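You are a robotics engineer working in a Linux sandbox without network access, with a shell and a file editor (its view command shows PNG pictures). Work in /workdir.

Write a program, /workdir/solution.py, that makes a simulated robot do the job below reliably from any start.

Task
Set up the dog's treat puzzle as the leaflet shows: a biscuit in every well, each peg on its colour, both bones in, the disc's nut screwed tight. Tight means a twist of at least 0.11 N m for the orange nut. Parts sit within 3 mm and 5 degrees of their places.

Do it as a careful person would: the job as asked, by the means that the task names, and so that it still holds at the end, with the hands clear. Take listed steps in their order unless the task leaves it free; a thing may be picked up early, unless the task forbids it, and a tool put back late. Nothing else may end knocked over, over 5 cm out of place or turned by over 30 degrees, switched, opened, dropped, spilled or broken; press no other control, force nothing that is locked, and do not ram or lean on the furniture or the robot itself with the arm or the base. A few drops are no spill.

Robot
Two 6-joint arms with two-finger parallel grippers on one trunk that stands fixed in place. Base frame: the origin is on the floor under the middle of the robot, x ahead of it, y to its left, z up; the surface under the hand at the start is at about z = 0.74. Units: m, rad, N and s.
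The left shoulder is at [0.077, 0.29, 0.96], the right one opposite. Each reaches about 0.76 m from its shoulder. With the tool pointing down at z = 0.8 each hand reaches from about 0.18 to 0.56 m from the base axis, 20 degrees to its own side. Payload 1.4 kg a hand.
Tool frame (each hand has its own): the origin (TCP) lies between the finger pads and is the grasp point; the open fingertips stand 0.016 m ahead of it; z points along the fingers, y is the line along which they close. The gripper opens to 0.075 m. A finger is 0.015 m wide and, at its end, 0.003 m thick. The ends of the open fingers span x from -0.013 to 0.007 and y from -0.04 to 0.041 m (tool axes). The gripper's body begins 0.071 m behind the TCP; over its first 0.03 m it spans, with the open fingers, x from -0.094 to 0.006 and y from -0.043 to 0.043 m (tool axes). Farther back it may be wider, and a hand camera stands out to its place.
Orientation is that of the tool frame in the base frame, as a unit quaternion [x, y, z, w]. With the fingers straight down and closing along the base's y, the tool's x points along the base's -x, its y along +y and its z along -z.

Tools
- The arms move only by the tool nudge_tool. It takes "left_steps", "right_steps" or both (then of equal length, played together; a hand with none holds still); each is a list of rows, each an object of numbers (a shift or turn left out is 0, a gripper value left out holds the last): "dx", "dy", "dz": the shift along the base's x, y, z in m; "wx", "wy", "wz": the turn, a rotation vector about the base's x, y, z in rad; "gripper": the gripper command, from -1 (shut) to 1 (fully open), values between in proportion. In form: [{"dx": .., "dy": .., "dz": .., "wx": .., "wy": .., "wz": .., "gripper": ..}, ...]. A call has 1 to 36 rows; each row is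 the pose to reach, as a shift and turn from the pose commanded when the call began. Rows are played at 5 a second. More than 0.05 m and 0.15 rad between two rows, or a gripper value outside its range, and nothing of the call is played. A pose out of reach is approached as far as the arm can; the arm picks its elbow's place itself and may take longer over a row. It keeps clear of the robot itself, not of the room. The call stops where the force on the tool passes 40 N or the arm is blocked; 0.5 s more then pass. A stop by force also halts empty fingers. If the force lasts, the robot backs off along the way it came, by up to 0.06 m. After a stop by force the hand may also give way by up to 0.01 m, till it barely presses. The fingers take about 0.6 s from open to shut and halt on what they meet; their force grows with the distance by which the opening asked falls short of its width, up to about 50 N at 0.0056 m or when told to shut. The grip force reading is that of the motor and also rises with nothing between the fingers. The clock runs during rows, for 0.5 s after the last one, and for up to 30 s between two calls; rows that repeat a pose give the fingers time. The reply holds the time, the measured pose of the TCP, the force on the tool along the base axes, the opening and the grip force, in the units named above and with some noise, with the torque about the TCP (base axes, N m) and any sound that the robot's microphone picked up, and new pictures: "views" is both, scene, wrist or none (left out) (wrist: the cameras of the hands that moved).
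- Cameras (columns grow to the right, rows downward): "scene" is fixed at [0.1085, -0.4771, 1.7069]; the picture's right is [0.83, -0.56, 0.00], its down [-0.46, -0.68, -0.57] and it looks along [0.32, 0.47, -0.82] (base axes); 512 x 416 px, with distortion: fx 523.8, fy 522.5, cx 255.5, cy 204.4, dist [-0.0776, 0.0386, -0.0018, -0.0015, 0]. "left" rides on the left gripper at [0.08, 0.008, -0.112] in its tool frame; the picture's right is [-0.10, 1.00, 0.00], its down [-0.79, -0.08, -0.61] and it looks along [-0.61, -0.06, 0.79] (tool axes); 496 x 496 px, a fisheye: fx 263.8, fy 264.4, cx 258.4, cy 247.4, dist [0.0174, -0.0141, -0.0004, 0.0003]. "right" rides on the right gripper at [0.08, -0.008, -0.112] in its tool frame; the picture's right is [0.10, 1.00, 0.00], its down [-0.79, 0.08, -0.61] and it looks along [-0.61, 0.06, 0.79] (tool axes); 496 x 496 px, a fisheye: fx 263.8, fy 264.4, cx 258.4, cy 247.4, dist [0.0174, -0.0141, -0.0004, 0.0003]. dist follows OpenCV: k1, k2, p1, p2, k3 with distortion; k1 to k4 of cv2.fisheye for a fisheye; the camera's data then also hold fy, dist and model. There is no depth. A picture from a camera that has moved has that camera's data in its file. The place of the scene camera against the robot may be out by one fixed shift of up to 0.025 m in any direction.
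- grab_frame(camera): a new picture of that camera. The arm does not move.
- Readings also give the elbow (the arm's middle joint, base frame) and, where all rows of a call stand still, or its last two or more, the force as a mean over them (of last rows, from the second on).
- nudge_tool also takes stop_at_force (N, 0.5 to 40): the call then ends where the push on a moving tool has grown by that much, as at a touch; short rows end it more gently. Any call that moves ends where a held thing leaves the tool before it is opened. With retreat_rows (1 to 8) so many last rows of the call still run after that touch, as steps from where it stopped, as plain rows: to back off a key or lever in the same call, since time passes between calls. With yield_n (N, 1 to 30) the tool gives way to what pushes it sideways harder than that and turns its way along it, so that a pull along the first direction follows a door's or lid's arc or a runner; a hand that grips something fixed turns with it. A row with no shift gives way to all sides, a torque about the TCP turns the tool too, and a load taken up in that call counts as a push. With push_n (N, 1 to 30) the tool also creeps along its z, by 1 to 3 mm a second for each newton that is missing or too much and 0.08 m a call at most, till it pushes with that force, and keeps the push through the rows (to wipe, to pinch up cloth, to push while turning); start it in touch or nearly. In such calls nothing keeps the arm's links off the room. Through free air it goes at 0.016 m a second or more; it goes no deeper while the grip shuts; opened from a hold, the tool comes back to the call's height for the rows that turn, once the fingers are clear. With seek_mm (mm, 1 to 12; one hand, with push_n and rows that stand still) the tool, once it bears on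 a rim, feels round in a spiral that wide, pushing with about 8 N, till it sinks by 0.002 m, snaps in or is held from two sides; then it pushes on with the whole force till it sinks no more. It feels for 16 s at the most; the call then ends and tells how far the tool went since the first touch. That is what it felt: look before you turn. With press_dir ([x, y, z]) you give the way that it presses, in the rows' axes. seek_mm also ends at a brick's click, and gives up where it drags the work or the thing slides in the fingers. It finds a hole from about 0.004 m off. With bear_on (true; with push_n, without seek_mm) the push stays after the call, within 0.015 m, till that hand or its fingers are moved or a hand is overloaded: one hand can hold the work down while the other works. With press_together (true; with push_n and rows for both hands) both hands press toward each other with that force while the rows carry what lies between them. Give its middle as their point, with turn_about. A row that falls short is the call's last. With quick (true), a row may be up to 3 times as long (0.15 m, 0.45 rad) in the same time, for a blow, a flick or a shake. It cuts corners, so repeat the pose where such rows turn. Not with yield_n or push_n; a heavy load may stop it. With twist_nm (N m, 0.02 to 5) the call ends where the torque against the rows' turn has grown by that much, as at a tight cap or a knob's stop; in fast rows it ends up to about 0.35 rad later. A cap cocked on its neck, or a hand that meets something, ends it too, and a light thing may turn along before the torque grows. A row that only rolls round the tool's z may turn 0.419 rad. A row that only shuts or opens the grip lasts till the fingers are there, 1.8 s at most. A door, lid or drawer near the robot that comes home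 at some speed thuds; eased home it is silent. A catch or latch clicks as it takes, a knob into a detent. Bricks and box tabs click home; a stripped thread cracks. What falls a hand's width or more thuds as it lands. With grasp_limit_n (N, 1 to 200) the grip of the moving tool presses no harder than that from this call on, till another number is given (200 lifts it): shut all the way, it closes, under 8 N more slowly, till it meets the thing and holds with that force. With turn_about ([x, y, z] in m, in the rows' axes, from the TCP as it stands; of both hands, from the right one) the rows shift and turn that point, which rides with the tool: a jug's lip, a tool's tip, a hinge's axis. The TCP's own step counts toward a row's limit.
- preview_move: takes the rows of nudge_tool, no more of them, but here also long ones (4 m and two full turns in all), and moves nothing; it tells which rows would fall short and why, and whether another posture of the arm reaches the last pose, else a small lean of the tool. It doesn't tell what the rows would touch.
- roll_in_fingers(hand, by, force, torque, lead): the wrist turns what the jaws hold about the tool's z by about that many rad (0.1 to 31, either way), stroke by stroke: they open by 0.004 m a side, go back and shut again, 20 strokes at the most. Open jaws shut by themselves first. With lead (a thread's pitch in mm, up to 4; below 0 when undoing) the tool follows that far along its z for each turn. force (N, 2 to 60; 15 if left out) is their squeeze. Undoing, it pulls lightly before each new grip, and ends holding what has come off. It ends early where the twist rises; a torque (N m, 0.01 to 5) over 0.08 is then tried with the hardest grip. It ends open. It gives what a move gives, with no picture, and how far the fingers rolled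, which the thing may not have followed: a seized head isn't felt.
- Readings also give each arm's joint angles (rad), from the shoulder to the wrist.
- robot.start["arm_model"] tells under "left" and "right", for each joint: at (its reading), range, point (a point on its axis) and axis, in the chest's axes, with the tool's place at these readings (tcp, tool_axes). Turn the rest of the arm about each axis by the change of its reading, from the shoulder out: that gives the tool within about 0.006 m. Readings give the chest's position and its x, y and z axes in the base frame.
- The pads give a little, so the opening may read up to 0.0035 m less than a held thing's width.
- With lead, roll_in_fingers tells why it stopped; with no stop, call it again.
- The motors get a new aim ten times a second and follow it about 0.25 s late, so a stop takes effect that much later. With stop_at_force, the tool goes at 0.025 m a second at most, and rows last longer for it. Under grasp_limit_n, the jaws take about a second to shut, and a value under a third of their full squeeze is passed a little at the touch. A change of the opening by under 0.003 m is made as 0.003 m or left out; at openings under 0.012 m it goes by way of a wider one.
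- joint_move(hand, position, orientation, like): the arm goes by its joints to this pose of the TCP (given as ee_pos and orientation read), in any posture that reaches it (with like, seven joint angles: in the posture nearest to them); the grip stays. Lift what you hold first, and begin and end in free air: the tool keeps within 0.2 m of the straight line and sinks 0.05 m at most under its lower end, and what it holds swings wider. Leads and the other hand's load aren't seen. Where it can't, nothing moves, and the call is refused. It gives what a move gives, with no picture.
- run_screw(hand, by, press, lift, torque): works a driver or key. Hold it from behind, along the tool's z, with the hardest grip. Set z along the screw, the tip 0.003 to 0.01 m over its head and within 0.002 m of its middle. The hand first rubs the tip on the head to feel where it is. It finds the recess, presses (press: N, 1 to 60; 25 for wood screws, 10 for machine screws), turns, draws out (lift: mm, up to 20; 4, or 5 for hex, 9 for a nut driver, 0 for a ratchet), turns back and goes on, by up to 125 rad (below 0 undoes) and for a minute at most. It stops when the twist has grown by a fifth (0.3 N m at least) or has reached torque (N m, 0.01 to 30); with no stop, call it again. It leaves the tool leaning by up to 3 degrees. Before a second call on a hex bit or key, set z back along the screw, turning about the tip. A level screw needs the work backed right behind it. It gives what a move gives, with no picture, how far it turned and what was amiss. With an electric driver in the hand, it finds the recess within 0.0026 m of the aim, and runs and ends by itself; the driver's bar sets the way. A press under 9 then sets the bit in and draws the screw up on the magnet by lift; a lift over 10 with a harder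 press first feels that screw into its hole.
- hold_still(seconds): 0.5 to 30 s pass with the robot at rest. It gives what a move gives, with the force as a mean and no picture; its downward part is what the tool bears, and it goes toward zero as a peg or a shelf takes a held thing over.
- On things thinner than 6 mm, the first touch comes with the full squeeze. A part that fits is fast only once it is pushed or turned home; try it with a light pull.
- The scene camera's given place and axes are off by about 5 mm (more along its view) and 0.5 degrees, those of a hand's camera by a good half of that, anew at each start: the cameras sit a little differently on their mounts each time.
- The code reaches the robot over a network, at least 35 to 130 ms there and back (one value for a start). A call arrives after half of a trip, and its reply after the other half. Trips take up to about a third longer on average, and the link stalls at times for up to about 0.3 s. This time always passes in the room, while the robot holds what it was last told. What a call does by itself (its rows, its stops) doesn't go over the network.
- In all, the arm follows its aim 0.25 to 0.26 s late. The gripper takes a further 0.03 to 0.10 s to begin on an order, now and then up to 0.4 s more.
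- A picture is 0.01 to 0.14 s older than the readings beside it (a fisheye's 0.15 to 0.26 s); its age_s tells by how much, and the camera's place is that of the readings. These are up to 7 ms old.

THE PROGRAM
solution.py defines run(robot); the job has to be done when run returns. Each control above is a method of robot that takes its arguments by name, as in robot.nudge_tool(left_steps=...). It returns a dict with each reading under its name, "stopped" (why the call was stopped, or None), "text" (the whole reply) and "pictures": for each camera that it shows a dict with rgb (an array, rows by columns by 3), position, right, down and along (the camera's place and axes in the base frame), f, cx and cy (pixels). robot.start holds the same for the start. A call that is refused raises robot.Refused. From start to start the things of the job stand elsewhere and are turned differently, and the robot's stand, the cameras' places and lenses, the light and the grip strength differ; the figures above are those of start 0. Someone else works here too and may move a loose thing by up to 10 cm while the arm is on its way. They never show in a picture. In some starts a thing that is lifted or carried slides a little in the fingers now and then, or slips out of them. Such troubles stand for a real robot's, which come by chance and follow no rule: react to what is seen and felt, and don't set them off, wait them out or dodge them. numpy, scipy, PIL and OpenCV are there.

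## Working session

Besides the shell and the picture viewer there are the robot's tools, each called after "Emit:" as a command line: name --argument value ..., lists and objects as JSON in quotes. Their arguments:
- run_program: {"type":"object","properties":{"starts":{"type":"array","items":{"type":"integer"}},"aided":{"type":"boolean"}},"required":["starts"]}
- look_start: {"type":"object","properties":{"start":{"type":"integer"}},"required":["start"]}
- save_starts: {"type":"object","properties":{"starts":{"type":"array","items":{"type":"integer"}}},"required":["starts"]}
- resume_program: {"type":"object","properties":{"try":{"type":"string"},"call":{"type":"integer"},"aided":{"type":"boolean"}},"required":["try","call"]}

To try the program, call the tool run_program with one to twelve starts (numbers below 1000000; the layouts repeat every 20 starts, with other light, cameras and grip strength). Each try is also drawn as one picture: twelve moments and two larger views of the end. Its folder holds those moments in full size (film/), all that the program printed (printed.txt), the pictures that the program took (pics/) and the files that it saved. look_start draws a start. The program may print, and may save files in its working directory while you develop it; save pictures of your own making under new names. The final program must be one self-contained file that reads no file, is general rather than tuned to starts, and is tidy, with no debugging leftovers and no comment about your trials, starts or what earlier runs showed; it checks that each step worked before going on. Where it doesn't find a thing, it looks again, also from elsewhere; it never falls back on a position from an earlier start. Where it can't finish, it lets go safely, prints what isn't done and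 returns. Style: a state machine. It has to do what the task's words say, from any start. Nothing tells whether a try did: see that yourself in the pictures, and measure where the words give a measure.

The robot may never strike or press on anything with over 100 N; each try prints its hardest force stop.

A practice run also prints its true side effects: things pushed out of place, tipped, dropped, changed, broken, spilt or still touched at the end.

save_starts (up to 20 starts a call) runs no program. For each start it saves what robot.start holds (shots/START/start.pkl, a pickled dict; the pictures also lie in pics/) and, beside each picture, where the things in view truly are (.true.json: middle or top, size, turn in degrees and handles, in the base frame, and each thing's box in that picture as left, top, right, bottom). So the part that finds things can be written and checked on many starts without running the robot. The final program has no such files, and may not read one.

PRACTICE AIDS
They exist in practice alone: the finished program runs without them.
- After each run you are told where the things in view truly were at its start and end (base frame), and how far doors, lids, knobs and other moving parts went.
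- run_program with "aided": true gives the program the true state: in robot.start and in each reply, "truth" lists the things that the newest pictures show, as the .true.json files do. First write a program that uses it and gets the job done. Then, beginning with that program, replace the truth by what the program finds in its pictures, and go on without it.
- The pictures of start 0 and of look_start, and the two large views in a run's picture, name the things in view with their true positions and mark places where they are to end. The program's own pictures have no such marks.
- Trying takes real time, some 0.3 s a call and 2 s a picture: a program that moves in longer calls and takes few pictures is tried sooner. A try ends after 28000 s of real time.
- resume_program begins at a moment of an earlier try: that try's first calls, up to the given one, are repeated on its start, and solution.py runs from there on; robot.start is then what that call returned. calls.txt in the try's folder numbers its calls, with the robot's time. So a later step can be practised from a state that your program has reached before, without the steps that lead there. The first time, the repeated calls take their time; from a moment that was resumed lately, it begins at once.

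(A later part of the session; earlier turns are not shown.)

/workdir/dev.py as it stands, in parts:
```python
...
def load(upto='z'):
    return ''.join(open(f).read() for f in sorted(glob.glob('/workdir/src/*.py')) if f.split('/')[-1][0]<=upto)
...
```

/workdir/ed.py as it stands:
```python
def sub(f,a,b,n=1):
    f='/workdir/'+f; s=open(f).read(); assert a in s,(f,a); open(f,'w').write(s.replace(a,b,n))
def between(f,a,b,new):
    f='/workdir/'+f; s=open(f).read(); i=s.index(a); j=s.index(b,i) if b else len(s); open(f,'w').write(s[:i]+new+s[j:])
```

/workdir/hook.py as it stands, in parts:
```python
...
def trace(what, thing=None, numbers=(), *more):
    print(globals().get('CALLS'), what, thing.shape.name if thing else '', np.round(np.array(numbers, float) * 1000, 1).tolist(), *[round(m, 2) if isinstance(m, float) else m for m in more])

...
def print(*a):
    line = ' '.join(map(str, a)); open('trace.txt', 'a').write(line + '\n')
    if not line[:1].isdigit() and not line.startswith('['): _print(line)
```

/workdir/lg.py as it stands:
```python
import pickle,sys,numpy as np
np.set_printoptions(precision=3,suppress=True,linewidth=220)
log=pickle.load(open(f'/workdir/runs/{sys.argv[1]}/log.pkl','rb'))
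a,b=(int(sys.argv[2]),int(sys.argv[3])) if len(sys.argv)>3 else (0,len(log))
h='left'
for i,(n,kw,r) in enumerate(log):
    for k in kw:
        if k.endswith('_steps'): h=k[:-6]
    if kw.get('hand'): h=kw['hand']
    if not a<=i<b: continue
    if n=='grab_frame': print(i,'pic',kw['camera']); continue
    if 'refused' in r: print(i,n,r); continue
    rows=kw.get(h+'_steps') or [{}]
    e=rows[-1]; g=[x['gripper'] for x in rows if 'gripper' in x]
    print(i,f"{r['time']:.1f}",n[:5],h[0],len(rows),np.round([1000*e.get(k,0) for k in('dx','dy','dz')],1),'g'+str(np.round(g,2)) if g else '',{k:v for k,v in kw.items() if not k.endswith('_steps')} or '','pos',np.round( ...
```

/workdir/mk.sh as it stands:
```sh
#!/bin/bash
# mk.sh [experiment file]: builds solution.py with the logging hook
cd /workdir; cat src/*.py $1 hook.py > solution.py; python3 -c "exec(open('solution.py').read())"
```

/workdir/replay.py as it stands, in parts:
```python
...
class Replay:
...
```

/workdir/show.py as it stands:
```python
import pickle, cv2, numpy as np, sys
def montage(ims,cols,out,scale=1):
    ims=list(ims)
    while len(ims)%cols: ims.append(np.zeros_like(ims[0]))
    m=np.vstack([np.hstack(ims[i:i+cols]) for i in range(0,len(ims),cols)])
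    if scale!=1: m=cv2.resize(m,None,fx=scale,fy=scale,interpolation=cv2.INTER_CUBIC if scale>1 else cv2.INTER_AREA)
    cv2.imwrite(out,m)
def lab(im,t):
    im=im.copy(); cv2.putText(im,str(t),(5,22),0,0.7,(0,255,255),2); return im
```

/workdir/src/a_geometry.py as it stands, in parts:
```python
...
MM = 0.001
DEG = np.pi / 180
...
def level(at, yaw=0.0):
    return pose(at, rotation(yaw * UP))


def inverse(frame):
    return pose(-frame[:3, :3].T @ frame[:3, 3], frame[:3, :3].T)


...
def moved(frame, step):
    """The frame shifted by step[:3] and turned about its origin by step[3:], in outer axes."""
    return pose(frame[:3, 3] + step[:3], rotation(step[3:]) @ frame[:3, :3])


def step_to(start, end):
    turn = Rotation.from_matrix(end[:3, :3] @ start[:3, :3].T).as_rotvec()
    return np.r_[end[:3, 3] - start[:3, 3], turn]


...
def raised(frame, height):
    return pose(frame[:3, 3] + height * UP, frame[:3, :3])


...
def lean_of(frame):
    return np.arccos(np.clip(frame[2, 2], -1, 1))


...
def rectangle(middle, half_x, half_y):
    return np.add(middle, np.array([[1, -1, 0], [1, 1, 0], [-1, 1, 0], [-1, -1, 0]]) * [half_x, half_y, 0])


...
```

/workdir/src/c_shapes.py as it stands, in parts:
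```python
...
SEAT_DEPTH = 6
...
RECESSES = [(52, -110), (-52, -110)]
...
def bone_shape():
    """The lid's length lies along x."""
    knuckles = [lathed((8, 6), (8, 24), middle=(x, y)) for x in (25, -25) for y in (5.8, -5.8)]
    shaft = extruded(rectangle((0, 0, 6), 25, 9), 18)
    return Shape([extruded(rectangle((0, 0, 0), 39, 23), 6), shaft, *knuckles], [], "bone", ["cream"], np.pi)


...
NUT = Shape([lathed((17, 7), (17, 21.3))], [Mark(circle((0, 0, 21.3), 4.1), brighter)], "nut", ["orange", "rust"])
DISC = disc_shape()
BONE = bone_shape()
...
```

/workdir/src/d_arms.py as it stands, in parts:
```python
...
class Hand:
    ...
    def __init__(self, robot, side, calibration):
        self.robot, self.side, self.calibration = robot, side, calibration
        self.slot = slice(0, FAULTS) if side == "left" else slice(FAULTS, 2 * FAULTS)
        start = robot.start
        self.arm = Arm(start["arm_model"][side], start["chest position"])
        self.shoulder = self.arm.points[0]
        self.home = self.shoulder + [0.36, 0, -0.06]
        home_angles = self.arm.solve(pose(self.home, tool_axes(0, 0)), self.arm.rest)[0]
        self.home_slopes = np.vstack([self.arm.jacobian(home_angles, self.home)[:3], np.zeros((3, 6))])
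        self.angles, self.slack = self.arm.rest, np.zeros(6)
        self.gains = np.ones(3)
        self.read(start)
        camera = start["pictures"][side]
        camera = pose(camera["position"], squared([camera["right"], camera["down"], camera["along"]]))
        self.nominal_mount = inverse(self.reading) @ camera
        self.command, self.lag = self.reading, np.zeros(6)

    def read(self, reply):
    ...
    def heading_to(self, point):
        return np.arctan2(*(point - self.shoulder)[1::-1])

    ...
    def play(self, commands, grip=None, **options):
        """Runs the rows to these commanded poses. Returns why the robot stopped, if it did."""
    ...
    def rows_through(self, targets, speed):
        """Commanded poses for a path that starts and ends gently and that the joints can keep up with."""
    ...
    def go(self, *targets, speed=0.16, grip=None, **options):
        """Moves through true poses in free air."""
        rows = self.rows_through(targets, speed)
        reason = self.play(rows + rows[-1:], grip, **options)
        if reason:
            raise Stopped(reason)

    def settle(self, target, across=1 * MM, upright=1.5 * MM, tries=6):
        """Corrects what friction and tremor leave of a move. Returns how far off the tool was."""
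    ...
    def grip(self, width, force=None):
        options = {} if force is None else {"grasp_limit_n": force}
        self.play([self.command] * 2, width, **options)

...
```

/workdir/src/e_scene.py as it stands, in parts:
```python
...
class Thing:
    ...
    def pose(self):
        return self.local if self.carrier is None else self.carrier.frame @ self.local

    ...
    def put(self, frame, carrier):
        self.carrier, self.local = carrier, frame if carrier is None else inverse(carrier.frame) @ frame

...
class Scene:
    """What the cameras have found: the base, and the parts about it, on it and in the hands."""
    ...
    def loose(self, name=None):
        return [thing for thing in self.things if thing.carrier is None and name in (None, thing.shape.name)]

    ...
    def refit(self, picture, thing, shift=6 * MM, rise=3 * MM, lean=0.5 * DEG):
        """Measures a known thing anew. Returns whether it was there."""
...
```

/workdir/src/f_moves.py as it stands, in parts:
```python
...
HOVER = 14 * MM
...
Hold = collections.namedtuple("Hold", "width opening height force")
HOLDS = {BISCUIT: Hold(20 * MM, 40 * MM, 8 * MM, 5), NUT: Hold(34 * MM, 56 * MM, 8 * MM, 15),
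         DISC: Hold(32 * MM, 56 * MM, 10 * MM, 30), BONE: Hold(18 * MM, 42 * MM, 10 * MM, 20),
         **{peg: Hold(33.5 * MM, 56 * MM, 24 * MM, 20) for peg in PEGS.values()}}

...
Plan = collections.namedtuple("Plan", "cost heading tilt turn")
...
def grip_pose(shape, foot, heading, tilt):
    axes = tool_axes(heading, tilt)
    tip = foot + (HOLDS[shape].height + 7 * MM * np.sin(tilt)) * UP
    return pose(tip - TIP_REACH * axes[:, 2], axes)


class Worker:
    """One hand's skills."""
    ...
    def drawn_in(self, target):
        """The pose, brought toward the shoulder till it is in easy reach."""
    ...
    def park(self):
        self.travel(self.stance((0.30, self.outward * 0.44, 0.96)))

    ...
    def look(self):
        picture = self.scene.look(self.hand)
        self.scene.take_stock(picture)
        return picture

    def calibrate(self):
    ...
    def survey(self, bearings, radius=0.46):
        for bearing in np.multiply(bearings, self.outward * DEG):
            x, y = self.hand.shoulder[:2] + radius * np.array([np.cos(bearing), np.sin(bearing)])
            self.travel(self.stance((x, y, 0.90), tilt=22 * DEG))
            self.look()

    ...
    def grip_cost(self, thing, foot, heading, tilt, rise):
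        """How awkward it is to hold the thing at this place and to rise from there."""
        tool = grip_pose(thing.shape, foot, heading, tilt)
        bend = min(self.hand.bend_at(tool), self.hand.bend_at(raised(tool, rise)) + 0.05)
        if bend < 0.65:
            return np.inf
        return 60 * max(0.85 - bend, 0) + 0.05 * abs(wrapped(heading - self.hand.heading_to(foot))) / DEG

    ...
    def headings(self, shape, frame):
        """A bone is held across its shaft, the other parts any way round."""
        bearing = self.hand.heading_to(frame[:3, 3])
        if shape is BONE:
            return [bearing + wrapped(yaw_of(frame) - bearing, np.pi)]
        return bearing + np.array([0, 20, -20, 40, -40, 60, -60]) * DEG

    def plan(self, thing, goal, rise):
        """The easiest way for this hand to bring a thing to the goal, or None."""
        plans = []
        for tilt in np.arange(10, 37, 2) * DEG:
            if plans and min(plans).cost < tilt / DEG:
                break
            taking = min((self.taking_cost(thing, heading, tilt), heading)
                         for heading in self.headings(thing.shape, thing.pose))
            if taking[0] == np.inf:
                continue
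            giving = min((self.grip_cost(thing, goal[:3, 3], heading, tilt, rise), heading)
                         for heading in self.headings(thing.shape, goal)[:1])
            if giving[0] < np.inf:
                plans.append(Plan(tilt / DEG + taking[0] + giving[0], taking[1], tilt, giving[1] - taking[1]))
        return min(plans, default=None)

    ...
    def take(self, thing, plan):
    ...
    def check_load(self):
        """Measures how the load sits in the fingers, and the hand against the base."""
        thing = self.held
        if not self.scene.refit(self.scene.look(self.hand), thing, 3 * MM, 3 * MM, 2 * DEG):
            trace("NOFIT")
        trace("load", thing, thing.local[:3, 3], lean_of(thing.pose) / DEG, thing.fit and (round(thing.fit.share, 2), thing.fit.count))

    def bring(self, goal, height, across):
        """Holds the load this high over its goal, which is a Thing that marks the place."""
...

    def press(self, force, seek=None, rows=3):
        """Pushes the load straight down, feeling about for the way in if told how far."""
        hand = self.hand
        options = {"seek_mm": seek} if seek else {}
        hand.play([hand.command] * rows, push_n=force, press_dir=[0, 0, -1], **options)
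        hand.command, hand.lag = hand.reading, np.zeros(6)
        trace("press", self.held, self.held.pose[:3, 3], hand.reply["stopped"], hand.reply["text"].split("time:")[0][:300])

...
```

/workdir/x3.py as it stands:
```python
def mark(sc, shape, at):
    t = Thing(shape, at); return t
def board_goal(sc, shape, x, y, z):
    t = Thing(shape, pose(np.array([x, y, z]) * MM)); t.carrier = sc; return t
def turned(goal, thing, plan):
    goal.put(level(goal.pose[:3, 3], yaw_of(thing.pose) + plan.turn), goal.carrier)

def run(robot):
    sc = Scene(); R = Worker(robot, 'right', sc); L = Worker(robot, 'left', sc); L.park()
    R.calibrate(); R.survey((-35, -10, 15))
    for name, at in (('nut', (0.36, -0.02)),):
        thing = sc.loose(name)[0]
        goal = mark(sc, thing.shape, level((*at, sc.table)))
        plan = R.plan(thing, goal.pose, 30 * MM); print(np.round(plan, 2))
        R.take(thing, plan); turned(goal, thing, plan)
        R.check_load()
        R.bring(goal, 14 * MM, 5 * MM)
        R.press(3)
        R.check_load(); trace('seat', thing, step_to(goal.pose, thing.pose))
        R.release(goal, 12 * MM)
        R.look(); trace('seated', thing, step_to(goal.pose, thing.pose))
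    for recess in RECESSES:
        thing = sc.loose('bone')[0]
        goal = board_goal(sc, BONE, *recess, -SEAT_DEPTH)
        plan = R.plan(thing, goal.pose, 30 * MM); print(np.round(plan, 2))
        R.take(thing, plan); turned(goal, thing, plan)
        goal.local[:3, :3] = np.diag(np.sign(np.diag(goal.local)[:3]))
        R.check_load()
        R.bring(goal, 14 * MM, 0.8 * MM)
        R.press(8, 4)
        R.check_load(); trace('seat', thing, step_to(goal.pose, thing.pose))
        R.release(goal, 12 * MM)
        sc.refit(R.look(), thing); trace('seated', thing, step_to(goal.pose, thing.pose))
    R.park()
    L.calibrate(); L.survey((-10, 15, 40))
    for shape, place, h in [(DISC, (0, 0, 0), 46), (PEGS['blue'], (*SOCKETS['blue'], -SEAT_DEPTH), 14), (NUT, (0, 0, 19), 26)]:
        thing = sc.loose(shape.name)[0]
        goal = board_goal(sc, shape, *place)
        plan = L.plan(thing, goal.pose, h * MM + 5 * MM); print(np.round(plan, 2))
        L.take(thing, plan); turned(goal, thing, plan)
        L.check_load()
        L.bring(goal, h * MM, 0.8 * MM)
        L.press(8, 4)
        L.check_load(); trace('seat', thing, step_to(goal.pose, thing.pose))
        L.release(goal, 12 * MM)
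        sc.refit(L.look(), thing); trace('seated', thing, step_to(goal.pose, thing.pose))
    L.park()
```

```bash
cd /workdir && grep -v settle runs/015_start0/trace.txt | cut -c1-200
```

```text
[30.    0.03  0.52  0.72]
43 take nut [-1.4, -0.0, -8.4, 1.4, 6.9, 2.6]
47 take nut [-1.7, -1.0, -0.9, 0.8, -0.1, -0.2]
49 width nut [33.0]
52 load nut [5.6, -0.2, 22.9] 1.84 (0.83, 59)
55 load nut [6.4, 0.1, 21.8] 1.27 (0.86, 62)
55 bring nut [-0.0, 0.5, -0.8, -13.8, -17.4, 0.2]
56 press nut [359.9, -19.5, 752.5] None 
58 load nut [6.3, 0.3, 22.0] 1.7 (0.93, 66)
58 seat nut [-0.2, 0.9, 7.7, 20.0, 21.9, -1.0]
62 seated nut [1.2, -0.5, -1.1, -7.5, 6.9, 0.5]
[31.64  0.22  0.52 -0.22]
70 take bone [-3.4, -0.3, -11.1, -2.2, 18.8, 4.9]
75 take bone [-0.1, 1.0, 0.6, -0.5, 5.2, 5.4]
76 width bone [13.4]
79 load bone [6.5, 0.1, 24.2] 3.84 (0.84, 132)
82 load bone [6.3, 0.2, 24.7] 0.93 (0.92, 142)
82 bring bone [0.8, 4.2, 3.6, -14.1, -8.0, -5.5]
86 load bone [6.1, 0.2, 24.7] 0.09 (0.88, 138)
86 bring bone [0.6, 0.7, 2.3, -0.0, 1.5, -4.0]
88 press bone [597.2, -17.5, 782.9] stopped in row 3 (right hand): the arm was blocked; the commanded pose is now the measured one 
90 NOFIT  []
90 load bone [6.1, 0.2, 24.7] 18.2 None
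90 seat bone [13.0, 6.6, 6.2, 113.5, -296.8, -72.5]
94 seated bone [-0.0, 0.0, 0.0, 0.0, 0.0, -0.0]
[28.84  0.22  0.45 -0.21]
103 take bone [-0.7, -1.0, -7.0, -1.0, 6.0, -7.8]
107 take bone [0.5, -1.1, -0.1, -1.4, -3.2, 0.3]
108 width bone [13.4]
111 load bone [5.8, 0.2, 23.9] 1.52 (0.98, 147)
114 load bone [5.8, 0.2, 23.8] 0.79 (1.0, 150)
114 bring bone [0.4, 1.0, -0.0, -11.7, -7.1, 5.4]
121 press bone [484.9, -23.3, 778.0] None 
123 load bone [7.1, 0.5, 23.3] 3.76 (0.99, 137)
123 seat bone [2.6, 2.8, 3.6, 65.2, 7.1, -23.8]
127 seated bone [0.0, 0.0, 0.0, 0.0, 0.0, -0.0]
[20.    0.18  0.35 -0.61]
169 take disc [-0.0, 0.5, -6.0, -5.6, 4.2, 0.1]
173 take disc [0.4, 1.3, -0.7, -1.3, 2.3, 3.8]
174 width disc [30.6]
177 load disc [4.3, 0.1, 25.3] 1.05 (0.9, 372)
180 load disc [4.3, 0.1, 25.3] 0.98 (0.9, 371)
180 bring disc [3.9, -1.0, 4.7, 0.9, -17.0, -0.6]
186 load disc [4.3, 0.1, 25.3] 0.34 (0.91, 377)
186 bring disc [0.3, 0.6, 0.5, 1.1, -5.7, 1.3]
187 press disc [532.0, 85.9, 780.1] stopped in row 3 (left hand): it sank and bears again, or is held from two sides; the commanded pose is now the measured one 
189 load disc [3.7, 0.0, 24.9] 0.12 (0.88, 351)
189 seat disc [-0.5, 0.2, 0.5, -0.5, 2.1, 31.2]
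193 seated disc [-0.4, -0.2, 0.1, 4.0, -0.8, 25.7]
[ 2.0e+01  1.0e-02  3.5e-01 -2.0e-01]
202 take blue peg [-2.9, -0.3, -1.5, -4.0, 1.5, -1.2]
205 width blue peg [32.6]
208 load blue peg [6.6, -0.6, 39.9] 1.58 (0.92, 96)
211 load blue peg [7.3, 0.1, 39.1] 1.72 (0.86, 89)
211 bring blue peg [0.4, -4.7, 0.4, -29.9, -2.8, -33.4]
217 load blue peg [6.9, 0.0, 39.2] 1.91 (0.9, 94)
217 bring blue peg [1.0, -0.8, 0.9, 21.3, 25.7, -1.9]
224 press blue peg [603.8, 194.7, 770.9] None 
226 load blue peg [7.0, -0.0, 39.6] 2.18 (0.73, 46)
226 seat blue peg [2.2, -0.6, -2.3, 21.0, 31.6, -7.9]
230 seated blue peg [0.0, 0.0, 0.0, 0.0, 0.0, 0.0]
[14.   -0.82  0.24  0.39]
242 take nut [-3.3, 2.7, 5.7, 13.2, 11.0, 0.0]
250 take nut [-3.3, 2.6, 5.5, 8.7, 6.9, 1.7]
258 take nut [-3.3, 2.7, 5.6, 3.4, 1.3, -3.1]
265 width nut [32.1]
268 load nut [4.7, 0.0, 17.9] 4.16 (0.94, 76)
271 load nut [4.4, -0.3, 18.4] 4.06 (0.99, 78)
271 bring nut [19.6, -2.3, 20.6, -20.6, -67.8, 25.2]
279 load nut [4.5, -0.3, 18.3] 4.32 (0.97, 78)
279 bring nut [19.5, -2.9, 20.5, -8.2, -75.0, -9.7]
287 load nut [4.4, -0.3, 18.3] 4.35 (0.97, 78)
287 bring nut [19.5, -2.7, 20.4, -8.2, -75.4, -3.2]
295 load nut [4.4, -0.3, 18.3] 4.83 (0.99, 78)
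295 bring nut [19.5, -2.4, 20.3, -9.0, -83.7, -0.9]
302 press nut [514.9, 86.5, 801.5] None 
304 load nut [5.6, -0.0, 16.3] 2.13 (1.0, 84)
304 seat nut [-20.6, 2.0, 5.4, -15.4, 33.9, -10.9]
308 seated nut [0.0, 0.0, 0.0, 0.0, 0.0, 0.0]
```

View /workdir/runs/015_start0/film.png

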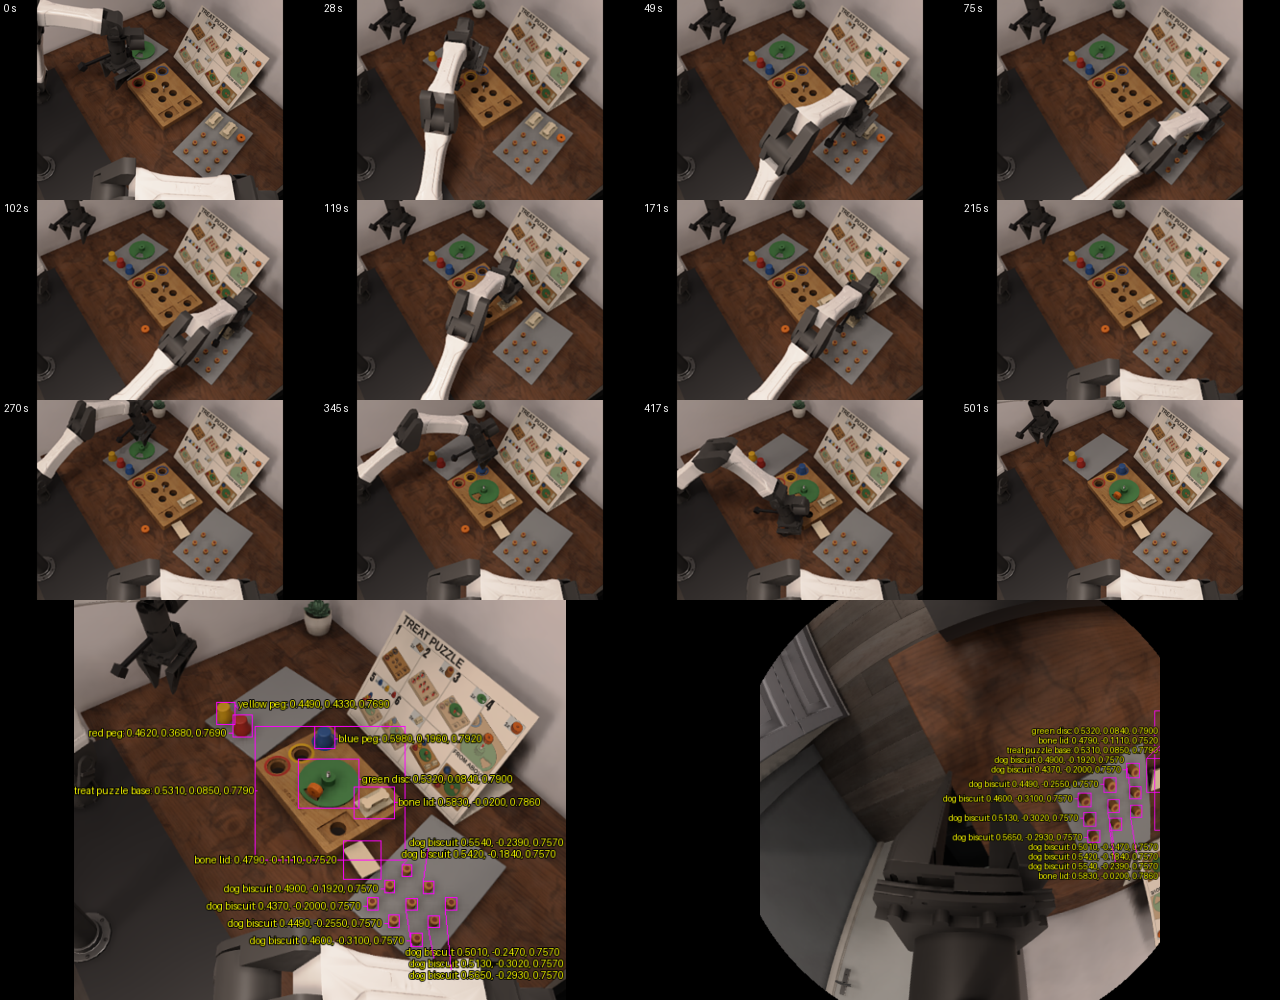

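```bash
cd /workdir && python3 lg.py 015_start0 85 95 q | cut -c1-330; python3 lg.py 015_start0 114 128 | cut -c1-250;  python3 lg.py 015_start0 217 226 q| cut -c1-250; python3 lg.py 015_start0 231 249 q | grep nudge | cut -c1-250; python3 - <<'EOF'
from show import *
from replay import *
R=Replay('015_start0'); ims=[]
for i in (86,90,94,114,123,127,242,279):
    for j in range(i-1,i+3):
        if j<len(R.log) and R.log[j][0]=='grab_frame':
            im=cv2.imread(list(R.log[j][2]['pictures'].values())[0]['file'])[95:355,128:388]
            ims.append(lab(cv2.resize((255*(im/255)**0.75).astype(np.uint8)[::-1,::-1],(340,340),interpolation=cv2.INTER_CUBIC),j)); break
montage(ims,4,'tmp/a.png')
EOF
```

```text
85 pic right
86 124.5 nudge r 3 [0.2 0.1 0.3]   pos [571.9 -14.9 815.3] F [-2.9, -2.2, -0.4] Tz 0.02 w 0.0134 20.0 ('q', [0.552, 1.038, 0.0, 0.988, 0.569, 1.847, 0.489]) 
87 143.7 nudge r 3 [0. 0. 0.]  {'push_n': 8, 'press_dir': [0, 0, -1], 'seek_mm': 4} pos [577.3 -10.1 809.5] F [2.5, -0.92, 7.25] Tz -0.04 w 0.0134 20.1 ('q', [0.583, 0.89, 0.0, 1.47, -0.059, 1.963, 0.545]) stopped in row 3 (right hand): the arm was blocked; the commanded pose is now the measured
88 144.8 hold_ r 1 [0 0 0]  {'seconds': 0.5} pos [576.9 -10.1 808.7] F [-0.23, -0.44, -0.2] Tz -0.07 w 0.0134 20.3 ('q', [0.583, 0.89, 0.0, 1.47, -0.058, 1.962, 0.545]) 
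89 pic right
90 146.6 nudge r 2 [0. 0. 0.] g[-0.2]  pos [575.8  -9.9 807.5] F [0.84, 0.5, 0.03] Tz 0.0 w 0.0306 0.0 ('q', [0.585, 0.89, 0.0, 1.473, -0.056, 1.963, 0.546]) 
91 148.5 nudge r 6 [-1.4 -0.4 40.1]   pos [568.7 -12.8 835.4] F [0.4, 0.0, -0.6] Tz -0.01 w 0.0306 0.1 ('q', [0.583, 0.819, 0.0, 1.459, 0.059, 1.951, 0.543]) 
92 149.6 hold_ r 1 [0 0 0]  {'seconds': 0.5} pos [568.8 -12.8 835.5] F [0.11, 0.14, -0.79] Tz -0.01 w 0.0306 0.0 ('q', [0.583, 0.819, 0.0, 1.459, 0.059, 1.951, 0.543]) 
93 pic right
94 153.4 nudge r 11 [  53.2 -141.6  -41.5] g[0.12]  pos [ 624.4 -151.1  805.5] F [-0.1, 0.5, 1.2] Tz -0.02 w 0.0425 0.0 ('q', [0.262, 1.152, 0.0, 0.77, 0.74, 1.597, 0.045]) 
114 179.3 nudge r 3 [ 0.   0.2 -0.7]   pos [470.9 -14.8 815.8] F [0.1, 0.5, 0.7] Tz 0.0 w 0.0134 19.9  
115 180.7 nudge r 3 [0.3 0.6 0.1]   pos [469.  -14.5 813. ] F [-2.6, -1.9, 0.5] Tz 0.01 w 0.0134 19.5  
116 181.9 nudge r 3 [1.4 0.5 1.4]   pos [471.  -12.2 814.9] F [-3.3, -2.2, 1.1] Tz 0.02 w 0.0134 19.0  
117 183.2 nudge r 3 [ 0.4 -0.6  0.8]   pos [472.  -12.5 815.8] F [0.2, 0.4, 0.3] Tz -0.02 w 0.0134 19.2  
118 184.5 nudge r 3 [ 0.1 -1.2  0.2]   pos [472.1 -13.2 815.5] F [-0.1, -0.4, -0.6] Tz -0.04 w 0.0134 19.8  
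119 185.7 nudge r 3 [ 0.1 -1.   0.2]   pos [469.7 -15.5 811.9] F [2.1, 1.3, -0.5] Tz -0.01 w 0.0134 19.5  
120 204.6 nudge r 3 [0. 0. 0.]  {'push_n': 8, 'press_dir': [0, 0, -1], 'seek_mm': 4} pos [473.  -13.  804.3] F [-1.93, -1.52, 8.73] Tz -0.09 w 0.0134 19.9  
121 205.7 hold_ r 1 [0 0 0]  {'seconds': 0.5} pos [472.7 -12.7 804.1] F [-1.6, -0.62, 10.56] Tz -0.03 w 0.0134 20.1  
122 pic right
123 207.3 nudge r 2 [0. 0. 0.] g[-0.2]  pos [472.2 -14.5 803.2] F [-1.38, -1.19, 9.45] Tz -0.01 w 0.0295 0.0  
124 209.2 nudge r 6 [-0.6 -2.1 41.1]   pos [459.8 -23.9 810.8] F [-0.3, 0.4, -2.0] Tz -0.08 w 0.0297 0.3  
125 210.3 hold_ r 1 [0 0 0]  {'seconds': 0.5} pos [459.8 -23.9 810.8] F [0.57, 0.54, -0.7] Tz -0.04 w 0.0297 0.3  
126 pic right
127 215.4 nudge r 18 [-175.7 -431.9  111.9]   pos [ 276.2 -456.5  923. ] F [-0.6, 1.4, -0.8] Tz -0.01 w 0.0295 0.0  
217 349.3 nudge l 4 [ 0.6  0.  -0.2]   pos [596.7 196.1 831.4] F [-0.4, -0.4, 0.8] Tz 0.02 w 0.0326 19.1 ('q', [0.19, 1.054, 0.0, 0.833, 0.887, 1.552, -0.054]) 
218 350.6 nudge l 3 [-1.5 -1.  -3.1]   pos [594.6 196.5 827.8] F [-0.7, 0.8, 1.0] Tz -0.03 w 0.0326 18.8 ('q', [0.194, 1.063, 0.0, 0.827, 0.897, 1.562, -0.052]) 
219 352.1 nudge l 3 [-0.5 -3.  -0.5]   pos [594.3 194.3 827.1] F [1.3, 0.8, -0.3] Tz 0.0 w 0.0326 19.7 ('q', [0.197, 1.065, 0.0, 0.827, 0.895, 1.562, -0.051]) 
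220 353.4 nudge l 3 [-0.2 -1.3 -0.1]   pos [593.3 192.4 826. ] F [0.3, -0.3, -0.2] Tz -0.01 w 0.0326 19.6 ('q', [0.201, 1.065, 0.0, 0.831, 0.894, 1.562, -0.049]) 
221 354.6 nudge l 3 [0.5 0.4 0.5]   pos [593.2 191.9 826. ] F [-1.1, -0.5, -0.3] Tz -0.02 w 0.0326 19.6 ('q', [0.202, 1.065, 0.0, 0.831, 0.894, 1.564, -0.052]) 
222 355.9 nudge l 3 [0.6 0.7 0.6]   pos [594.  192.1 825.7] F [-1.1, 0.6, -0.6] Tz -0.01 w 0.0326 19.8 ('q', [0.201, 1.063, 0.0, 0.836, 0.885, 1.564, -0.051]) 
223 374.9 nudge l 3 [0. 0. 0.]  {'push_n': 8, 'press_dir': [0, 0, -1], 'seek_mm': 4} pos [596.2 192.2 809.3] F [-2.88, 0.73, 8.35] Tz 0.03 w 0.0328 20.1 ('q', [0.202, 1.07, 0.0, 0.888, 0.815, 1.569, -0.056]) 
224 376.1 hold_ l 1 [0 0 0]  {'seconds': 0.5} pos [596.2 192.2 809.4] F [-3.57, 1.24, 9.43] Tz 0.02 w 0.0328 20.0 ('q', [0.202, 1.07, 0.0, 0.888, 0.815, 1.569, -0.056]) 
225 pic left
233 388.4 nudge l 3 [ 1.1  0.4 -2.2]   pos [355.8 -29.  767.7] F [0.0, 0.4, 0.8] Tz -0.03 w 0.0563 0.1 ('q', [0.836, 0.782, 0.0, 1.602, 0.475, 1.56, -0.016]) 
234 389.9 nudge l 4 [-0.4  0.6  7.6]   pos [354.  -27.7 767.8] F [-0.5, 0.7, -1.0] Tz -0.02 w 0.0563 0.1 ('q', [0.838, 0.78, 0.0, 1.602, 0.487, 1.56, -0.016]) 
235 391.1 nudge l 3 [ 0.1 -0.8  0.1]   pos [354.3 -27.7 767.9] F [0.7, 0.8, 0.3] Tz -0.05 w 0.0563 0.0 ('q', [0.84, 0.78, 0.0, 1.6, 0.487, 1.566, -0.023]) 
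236 392.4 nudge l 3 [ 0.6 -0.4  0. ]   pos [356.  -29.2 769. ] F [0.7, -0.6, -0.4] Tz 0.01 w 0.0563 0.0 ('q', [0.838, 0.778, 0.0, 1.602, 0.476, 1.566, -0.021]) 
237 393.7 nudge l 3 [-0.1  0.5  0.3]   pos [356.  -29.2 769. ] F [1.3, -0.3, 0.3] Tz 0.02 w 0.0563 0.1 ('q', [0.838, 0.778, 0.0, 1.602, 0.476, 1.566, -0.021]) 
238 395.0 nudge l 3 [-0.4  0.4  0. ]   pos [355.3 -28.3 768.5] F [1.3, -1.2, 0.0] Tz -0.04 w 0.0563 0.1 ('q', [0.838, 0.777, 0.0, 1.607, 0.475, 1.566, -0.023]) 
239 396.7 nudge l 5 [ -0.2  -0.4 -25.1]   pos [357.7 -31.5 761. ] F [-2.5, 3.1, 7.4] Tz -0.06 w 0.0561 0.0 ('q', [0.84, 0.792, 0.0, 1.616, 0.433, 1.566, -0.021]) 
242 399.6 nudge l 3 [-0.9 -0.1 -2.4]   pos [357.3 -31.9 761. ] F [-0.3, 1.1, 8.1] Tz -0.07 w 0.0561 0.1 ('q', [0.841, 0.792, 0.0, 1.616, 0.433, 1.566, -0.021]) 
243 400.9 nudge l 3 [-1.8  1.8  0. ]   pos [357.  -31.9 761.1] F [-0.7, 0.7, 8.7] Tz -0.07 w 0.0561 0.1 ('q', [0.841, 0.791, 0.0, 1.62, 0.429, 1.566, -0.021]) 
244 402.1 nudge l 3 [-1.5  1.7  0.2]   pos [356.9 -31.8 761. ] F [-0.4, 1.9, 6.8] Tz -0.05 w 0.0561 0.1 ('q', [0.841, 0.792, 0.0, 1.614, 0.436, 1.567, -0.021]) 
245 403.4 nudge l 3 [-1.4  1.6 -0. ]   pos [356.9 -31.8 761.2] F [0.2, 0.2, 6.9] Tz -0.06 w 0.0561 0.1 ('q', [0.841, 0.792, 0.0, 1.616, 0.435, 1.567, -0.021]) 
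246 404.7 nudge l 3 [-1.5  1.7  0.1]   pos [356.9 -31.8 761.2] F [0.4, 0.9, 6.9] Tz 0.0 w 0.0561 0.1 ('q', [0.841, 0.792, 0.0, 1.614, 0.436, 1.567, -0.021]) 
247 406.0 nudge l 3 [-1.1  1.2 -0. ]   pos [356.9 -31.8 761.2] F [0.7, -1.3, 4.8] Tz 0.02 w 0.0561 0.0 ('q', [0.841, 0.794, 0.0, 1.609, 0.443, 1.566, -0.021]) 
```

View /workdir/tmp/a.png

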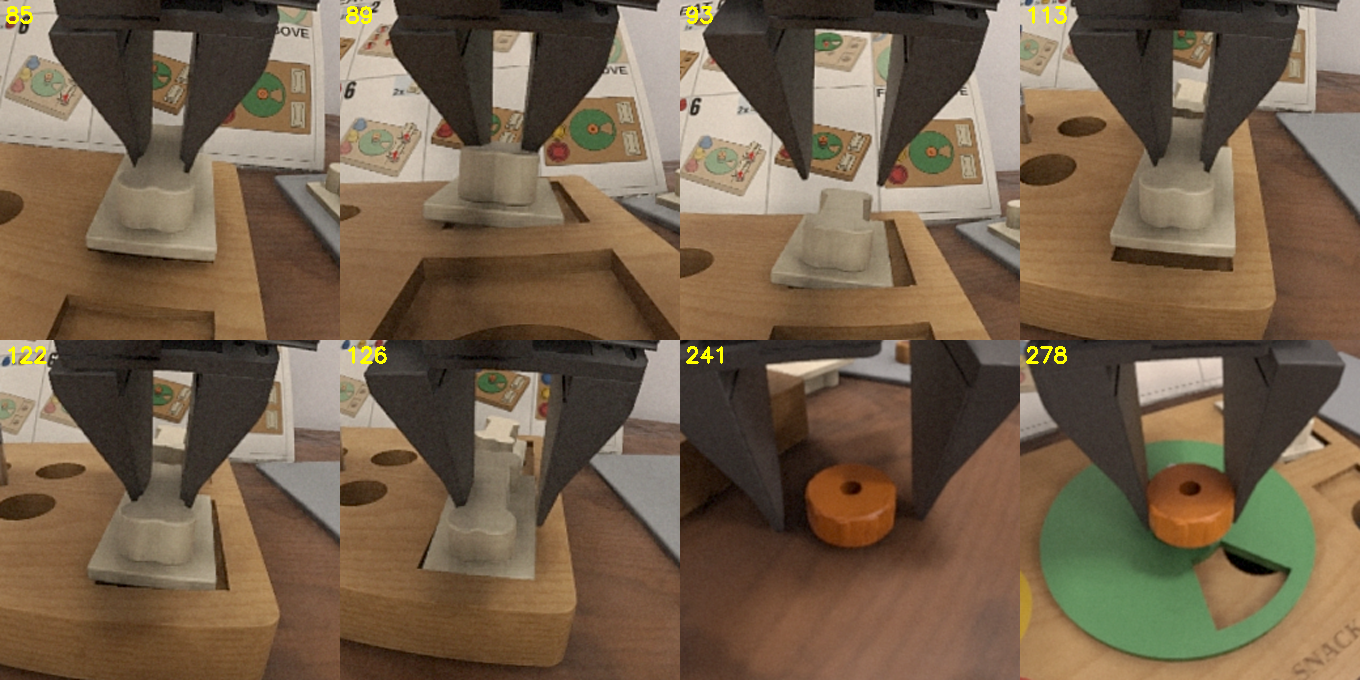

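```bash
cd /workdir && python3 - <<'EOF'
import pickle
L=pickle.load(open('runs/015_start0/log.pkl','rb'))
for i in (56,87,120,187-1,223,302-1):
    for j in (i,i-1,i+1):
        if 'push_n' in L[j][1]:
            t=L[j][2]['text'].split('\n'); print(j,[l for l in t if not l.startswith(('left_','right_','chest','time'))], [k for k in L[j][2] if not k.startswith(('left_','right_'))]); break
EOF
python3 lg.py 015_start0 54 61;python3 lg.py 015_start0 184 192; python3 lg.py 015_start0 226 233
```

```text
55 ["right joints allow a turn about the tool's z of: [2.094, -2.094]"] ['stopped', 'text', 'time', "right joints allow a turn about the tool's z of", 'chest position', 'chest axes', 'truth', 'pictures']
87 ["right joints allow a turn about the tool's z of: [1.396, -2.618]", 'the right tool went since the first touch: [0.004, 0.0025, -0.0023]', 'stops so far: 1', 'stopped in row 3 (right hand): the arm was blocked; the commanded pose is now the measured one'] ['stopped', 'text', 'time', "right joints allow a turn about the tool's z of", 'the right tool went since the first touch', 'chest position', 'chest axes', 'stops so far', 'stopped in row 3 (right hand)', 'truth', 'pictures']
120 ["right joints allow a turn about the tool's z of: [1.396, -2.793]", 'the right tool went since the first touch: [0.0006, -0.0002, -0.0016]', 'stops so far: 1'] ['stopped', 'text', 'time', "right joints allow a turn about the tool's z of", 'the right tool went since the first touch', 'chest position', 'chest axes', 'stops so far', 'truth', 'pictures']
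186 ["left joints allow a turn about the tool's z of: [1.92, -2.094]", 'the left tool went since the first touch: [-0.0011, 0.0005, -0.027]', 'stops so far: 1', 'stopped in row 3 (left hand): it sank and bears again, or is held from two sides; the commanded pose is now the measured one'] ['stopped', 'text', 'time', "left joints allow a turn about the tool's z of", 'the left tool went since the first touch', 'chest position', 'chest axes', 'stops so far', 'stopped in row 3 (left hand)', 'truth', 'pictures']
223 ["left joints allow a turn about the tool's z of: [1.92, -2.094]", 'the left tool went since the first touch: [0.0004, 0.0002, -0.0003]', 'stops so far: 1'] ['stopped', 'text', 'time', "left joints allow a turn about the tool's z of", 'the left tool went since the first touch', 'chest position', 'chest axes', 'stops so far', 'truth', 'pictures']
301 ["left joints allow a turn about the tool's z of: [1.92, -2.094]", 'the left tool went since the first touch: [0.0015, -0.0007, -0.0018]', 'stops so far: 1'] ['stopped', 'text', 'time', "left joints allow a turn about the tool's z of", 'the left tool went since the first touch', 'chest position', 'chest axes', 'stops so far', 'truth', 'pictures']
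54 pic right
55 84.3 nudge r 3 [0. 0. 0.]  {'push_n': 3, 'press_dir': [0, 0, -1]} pos [349.9 -10.2 777. ] F [0.57, -0.22, 2.0] Tz -0.01 w 0.033 11.4  
56 85.5 hold_ r 1 [0 0 0]  {'seconds': 0.5} pos [349.8 -10.2 777.1] F [0.28, 0.2, 0.62] Tz 0.02 w 0.033 12.3  
57 pic right
58 87.1 nudge r 2 [0. 0. 0.] g[0.23]  pos [349.6 -10.7 776.5] F [0.52, 0.59, 0.15] Tz 0.04 w 0.0462 0.1  
59 89.0 nudge r 6 [ 0.  -1.2 40.9]   pos [348.2 -13.4 812.3] F [0.0, -0.1, -1.4] Tz -0.02 w 0.0462 0.0  
60 90.2 hold_ r 1 [0 0 0]  {'seconds': 0.5} pos [348.2 -13.4 812.3] F [0.09, -0.04, -0.98] Tz 0.0 w 0.0462 0.1  
184 298.9 hold_ l 1 [0 0 0]  {'seconds': 0.5} pos [527.6  80.8 851.4] F [-1.32, 0.81, -1.24] Tz -0.02 w 0.0306 29.8  
185 pic left
186 309.3 nudge l 3 [0. 0. 0.]  {'push_n': 8, 'press_dir': [0, 0, -1], 'seek_mm': 4} pos [527.7  81.6 805.6] F [-1.88, 0.85, 5.74] Tz -0.02 w 0.0304 28.1  stopped in row 3 (left hand): it sank and bears again, or is held from two sides; the comm
187 310.4 hold_ l 1 [0 0 0]  {'seconds': 0.5} pos [527.7  81.6 805.3] F [0.03, -0.01, 0.49] Tz 0.03 w 0.0304 28.3  
188 pic left
189 312.0 nudge l 2 [0. 0. 0.] g[0.17]  pos [528.   81.4 804. ] F [0.81, -0.72, 0.6] Tz 0.0 w 0.0442 0.0  
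190 313.8 nudge l 6 [ 0.5  0.2 42.4]   pos [528.6  82.2 838.8] F [-0.7, 0.9, -1.3] Tz 0.0 w 0.0442 0.1  
191 315.0 hold_ l 1 [0 0 0]  {'seconds': 0.5} pos [528.6  82.2 838.9] F [-0.11, -0.14, -0.65] Tz -0.01 w 0.0442 0.0  
226 377.8 nudge l 2 [0. 0. 0.] g[0.21]  pos [597.  192.3 797.2] F [-3.53, 0.87, 5.61] Tz -0.03 w 0.0453 47.5  
227 379.7 nudge l 6 [ 0.9  0.3 33.8]   pos [595.3 193.3 808.7] F [-1.1, -0.2, -0.6] Tz 0.02 w 0.0453 47.5  
228 380.8 hold_ l 1 [0 0 0]  {'seconds': 0.5} pos [595.3 193.3 808.7] F [-0.45, 0.13, -0.4] Tz 0.0 w 0.0453 47.0  
229 pic left
230 385.4 nudge l 16 [-243.1 -221.5  -46.8] g[0.49]  pos [356.1 -29.9 770.2] F [0.4, 0.0, 0.9] Tz 0.0 w 0.0563 0.0  
231 386.5 hold_ l 1 [0 0 0]  {'seconds': 0.5} pos [356.1 -29.7 770.1] F [0.16, -0.01, 0.55] Tz -0.03 w 0.0563 0.2  
232 pic left
```

```bash
cd /workdir && python3 - <<'EOF'
from ed import *
sub('src/c_shapes.py','rectangle((0, 0, 6), 25, 9), 18)','rectangle((0, 0, 6), 25, 7.3), 18)')
sub('src/f_moves.py','BONE: Hold(18 * MM, 42 * MM, 10 * MM, 20)','BONE: Hold(14.5 * MM, 42 * MM, 11 * MM, 20)')
sub('src/f_moves.py','Hold(33.5 * MM, 56 * MM, 24 * MM, 20)','Hold(33.5 * MM, 56 * MM, 27 * MM, 20)')
sub('src/d_arms.py','self.command, self.lag = self.reading, np.zeros(6)\n                return','self.command = self.reading\n                return')
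sub('src/f_moves.py','def plan(self, thing, goal, rise):','def plan(self, thing, goal, rise, swing=0.0):')
sub('src/f_moves.py','''            giving = min((self.grip_cost(thing, goal[:3, 3], heading, tilt, rise), heading)
                         for heading in self.headings(thing.shape, goal)[:1])
            if giving[0] < np.inf:
                plans.append(Plan(tilt / DEG + taking[0] + giving[0], taking[1], tilt, giving[1] - taking[1]))
''','''            heading = self.headings(thing.shape, goal)[0]
            giving = max(self.grip_cost(thing, goal[:3, 3], heading + turn, tilt, rise) for turn in {swing, -swing})
            if giving < np.inf:
                plans.append(Plan(tilt / DEG + taking[0] + giving, taking[1], tilt, heading + swing - taking[1]))
''')
between('src/f_moves.py','    def press(',None,'''    def seat(self, goal, rim):
        """Lowers the load into its seat. Where it lands on the rim, it is slid toward the opening."""
        hand, thing = self.hand, self.held
        height, slide = rim - 10 * MM, np.zeros(6)
        for _ in range(6):
            aim = raised(goal.pose, max(height, -5 * MM)) @ inverse(thing.local)
            hand.go(*([moved(aim, slide)] if slide.any() else []), aim, speed=0.02)
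            self.check_load()
            miss = step_to(thing.pose, goal.pose)
            trace("seat", thing, miss, hand.force.tolist())
            if -miss[2] < 1.5 * MM and lean_of(thing.pose) < 2.5 * DEG:
                return True
            if -miss[2] < rim - 6 * MM:
                height, slide = -5 * MM, np.zeros(6)
            else:
                slide = np.r_[10 * MM * np.clip(miss[:2] / (1 * MM), -1, 1), 0, 0, 0, 2 * miss[5]]
        return False

    def release(self, goal, opening):
        hand, thing = self.hand, self.held
        hand.go(raised(hand.tool, 1 * MM), speed=0.03)
        hand.grip(opening)
        thing.put(goal.pose, goal.carrier)
        hand.go(self.drawn_in(raised(hand.tool, thing.shape.height - HOLDS[thing.shape].height + 2 * HOVER)), speed=0.06)

    def twist(self, start, angle, sink=0.0, **options):
        """Turns the tool about the stud. Returns why the robot stopped, if it did."""
        stud = self.scene.frame
        count = int(abs(angle) / (15 * DEG)) + 1
        targets = [stud @ level((0, 0, -sink * k / count), angle * k / count) @ inverse(stud) @ start for k in range(1, count + 1)]
        rows = self.hand.rows_through(targets, 0.16)
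        return self.hand.play(rows + rows[-1:], **options)
''')
between('x3.py','def run(robot):',None,'''def run(robot):
    sc = Scene(); R = Worker(robot, 'right', sc); L = Worker(robot, 'left', sc); L.park()
    R.calibrate(); R.survey((-35, -10, 15))
    for name, at in (('nut', (0.35, -0.02)),):
        thing = sc.loose(name)[0]
        goal = mark(sc, thing.shape, level((*at, sc.table)))
        plan = R.plan(thing, goal.pose, 30 * MM); print(np.round(plan, 2))
        R.take(thing, plan); turned(goal, thing, plan)
        R.check_load()
        R.bring(goal, 14 * MM, 5 * MM)
        R.seat(goal, 0)
        R.release(goal, 56 * MM)
        R.look(); trace('seated', thing, step_to(goal.pose, thing.pose))
    for recess in RECESSES:
        thing = sc.loose('bone')[0]
        goal = board_goal(sc, BONE, *recess, -SEAT_DEPTH)
        plan = R.plan(thing, goal.pose, 30 * MM); print(np.round(plan, 2))
        R.take(thing, plan); turned(goal, thing, plan)
        goal.local[:3, :3] = np.diag(np.sign(np.diag(goal.local)[:3]))
        R.check_load()
        R.bring(goal, 14 * MM, 1 * MM)
        R.seat(goal, 6 * MM)
        R.release(goal, 42 * MM)
        trace('seated', thing, [], sc.refit(R.look(), thing)); trace('seated', thing, step_to(goal.pose, thing.pose))
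    R.park()
    L.calibrate(); L.survey((-10, 15, 40))
    for shape, place, h in [(DISC, (0, 0, 0), 40), (NUT, (0, 0, 26), 7)]:
        thing = sc.loose(shape.name)[0]
        goal = board_goal(sc, shape, *place)
        plan = L.plan(thing, goal.pose, h * MM + 12 * MM, 50 * DEG * (shape is NUT)); print(np.round(plan, 2))
        L.take(thing, plan); turned(goal, thing, plan)
        L.check_load()
        L.bring(goal, (h + (8 if shape is DISC else 14)) * MM, 1 * MM)
        if shape is NUT: break
        L.seat(goal, h * MM)
        L.release(goal, 56 * MM)
        sc.refit(L.look(), thing); trace('seated', thing, step_to(goal.pose, thing.pose))
    hand = L.hand
    def where(tag):
        L.check_load(); trace(tag, thing, (inverse(sc.frame) @ thing.pose)[:3, 3], hand.force.tolist(), hand.twist, hand.width, hand.reply['stopped'], [k for k in hand.reply if 'sound' in k or 'hear' in k])
    start = raised(goal.pose, -3 * MM) @ inverse(thing.local)
    hand.go(start, speed=0.02); where('down')
    for k in range(8):
        r = L.twist(start, -100 * DEG); trace('stroke', None, [], r, hand.twist, [l for l in hand.reply['text'].split('\\n') if not l.startswith(('left', 'right', 'time', 'chest'))]); where('turned')
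        hand.go(raised(hand.tool, 1 * MM), speed=0.03); hand.grip(46 * MM); thing.put(thing.pose, sc)
        start = grip_pose(NUT, thing.pose[:3, 3], hand.heading_to(thing.pose[:3, 3]) + 50 * DEG, plan.tilt)
        L.twist(hand.tool, 100 * DEG)
        ok = sc.refit(sc.look(hand), thing); trace('free', thing, (inverse(sc.frame) @ thing.pose)[:3, 3], ok)
        start = grip_pose(NUT, thing.pose[:3, 3], hand.heading_to(thing.pose[:3, 3]) + 50 * DEG, plan.tilt)
        hand.settle(start, 1.5 * MM, 2 * MM); hand.grip(0, 15); thing.put(thing.pose, hand)
        start = raised(start, -5 * MM)
    L.release(goal, 56 * MM); L.look()
    L.park()
''')
EOF
./mk.sh x3.py
```

```text
(no output)
```

Emit:
run_program --starts '[0]' --aided true

```text
start 0: the program ran to its end; ended at 524 s after 351 calls; force stops 0; side effects: none; picture: runs/016_start0/film.png
truly, at the start (base frame, m): treat puzzle base middle [0.53, 0.085, 0.779], turned -90.0 degrees; dog biscuit middle [0.437, -0.2, 0.757], turned -168.0 degrees; dog biscuit middle [0.449, -0.255, 0.757], turned -128.0 degrees; dog biscuit middle [0.46, -0.31, 0.757], turned -88.0 degrees; dog biscuit middle [0.49, -0.192, 0.757], turned -48.0 degrees; dog biscuit middle [0.501, -0.247, 0.757], turned -8.0 degrees; dog biscuit middle [0.513, -0.302, 0.757], turned 32.0 degrees; dog biscuit middle [0.542, -0.184, 0.757], turned 72.0 degrees; dog biscuit middle [0.554, -0.239, 0.757], turned 112.0 degrees; dog biscuit middle [0.565, -0.293, 0.757], turned 152.0 degrees; red peg middle [0.462, 0.368, 0.769], turned -168.0 degrees; yellow peg middle [0.449, 0.433, 0.769], turned -168.0 degrees; blue peg middle [0.476, 0.303, 0.769], turned -168.0 degrees; bone lid middle [0.632, -0.154, 0.76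], turned -78.0 degrees; bone lid middle [0.647, -0.228, 0.76], turned -78.0 degrees; green disc middle [0.609, 0.399, 0.761], turned -138.0 degrees
truly, at the end (base frame, m): treat puzzle base middle [0.53, 0.085, 0.779], turned -90.0 degrees; dog biscuit middle [0.437, -0.2, 0.757], turned -168.0 degrees; dog biscuit middle [0.449, -0.255, 0.757], turned -128.0 degrees; dog biscuit middle [0.46, -0.31, 0.757], turned -88.0 degrees; dog biscuit middle [0.49, -0.192, 0.757], turned -48.0 degrees; dog biscuit middle [0.501, -0.247, 0.757], turned -8.0 degrees; dog biscuit middle [0.513, -0.302, 0.757], turned 32.0 degrees; dog biscuit middle [0.542, -0.184, 0.757], turned 72.0 degrees; dog biscuit middle [0.554, -0.239, 0.757], turned 112.0 degrees; dog biscuit middle [0.565, -0.293, 0.757], turned 152.0 degrees; red peg middle [0.462, 0.368, 0.769], turned -168.0 degrees; yellow peg middle [0.449, 0.433, 0.769], turned -168.0 degrees; blue peg middle [0.476, 0.303, 0.769], turned -168.0 degrees; bone lid middle [0.477, -0.025, 0.783], turned -90.0 degrees; bone lid middle [0.578, -0.025, 0.786], turned -89.0 degrees; green disc middle [0.53, 0.084, 0.79], turned -174.0 degrees
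```

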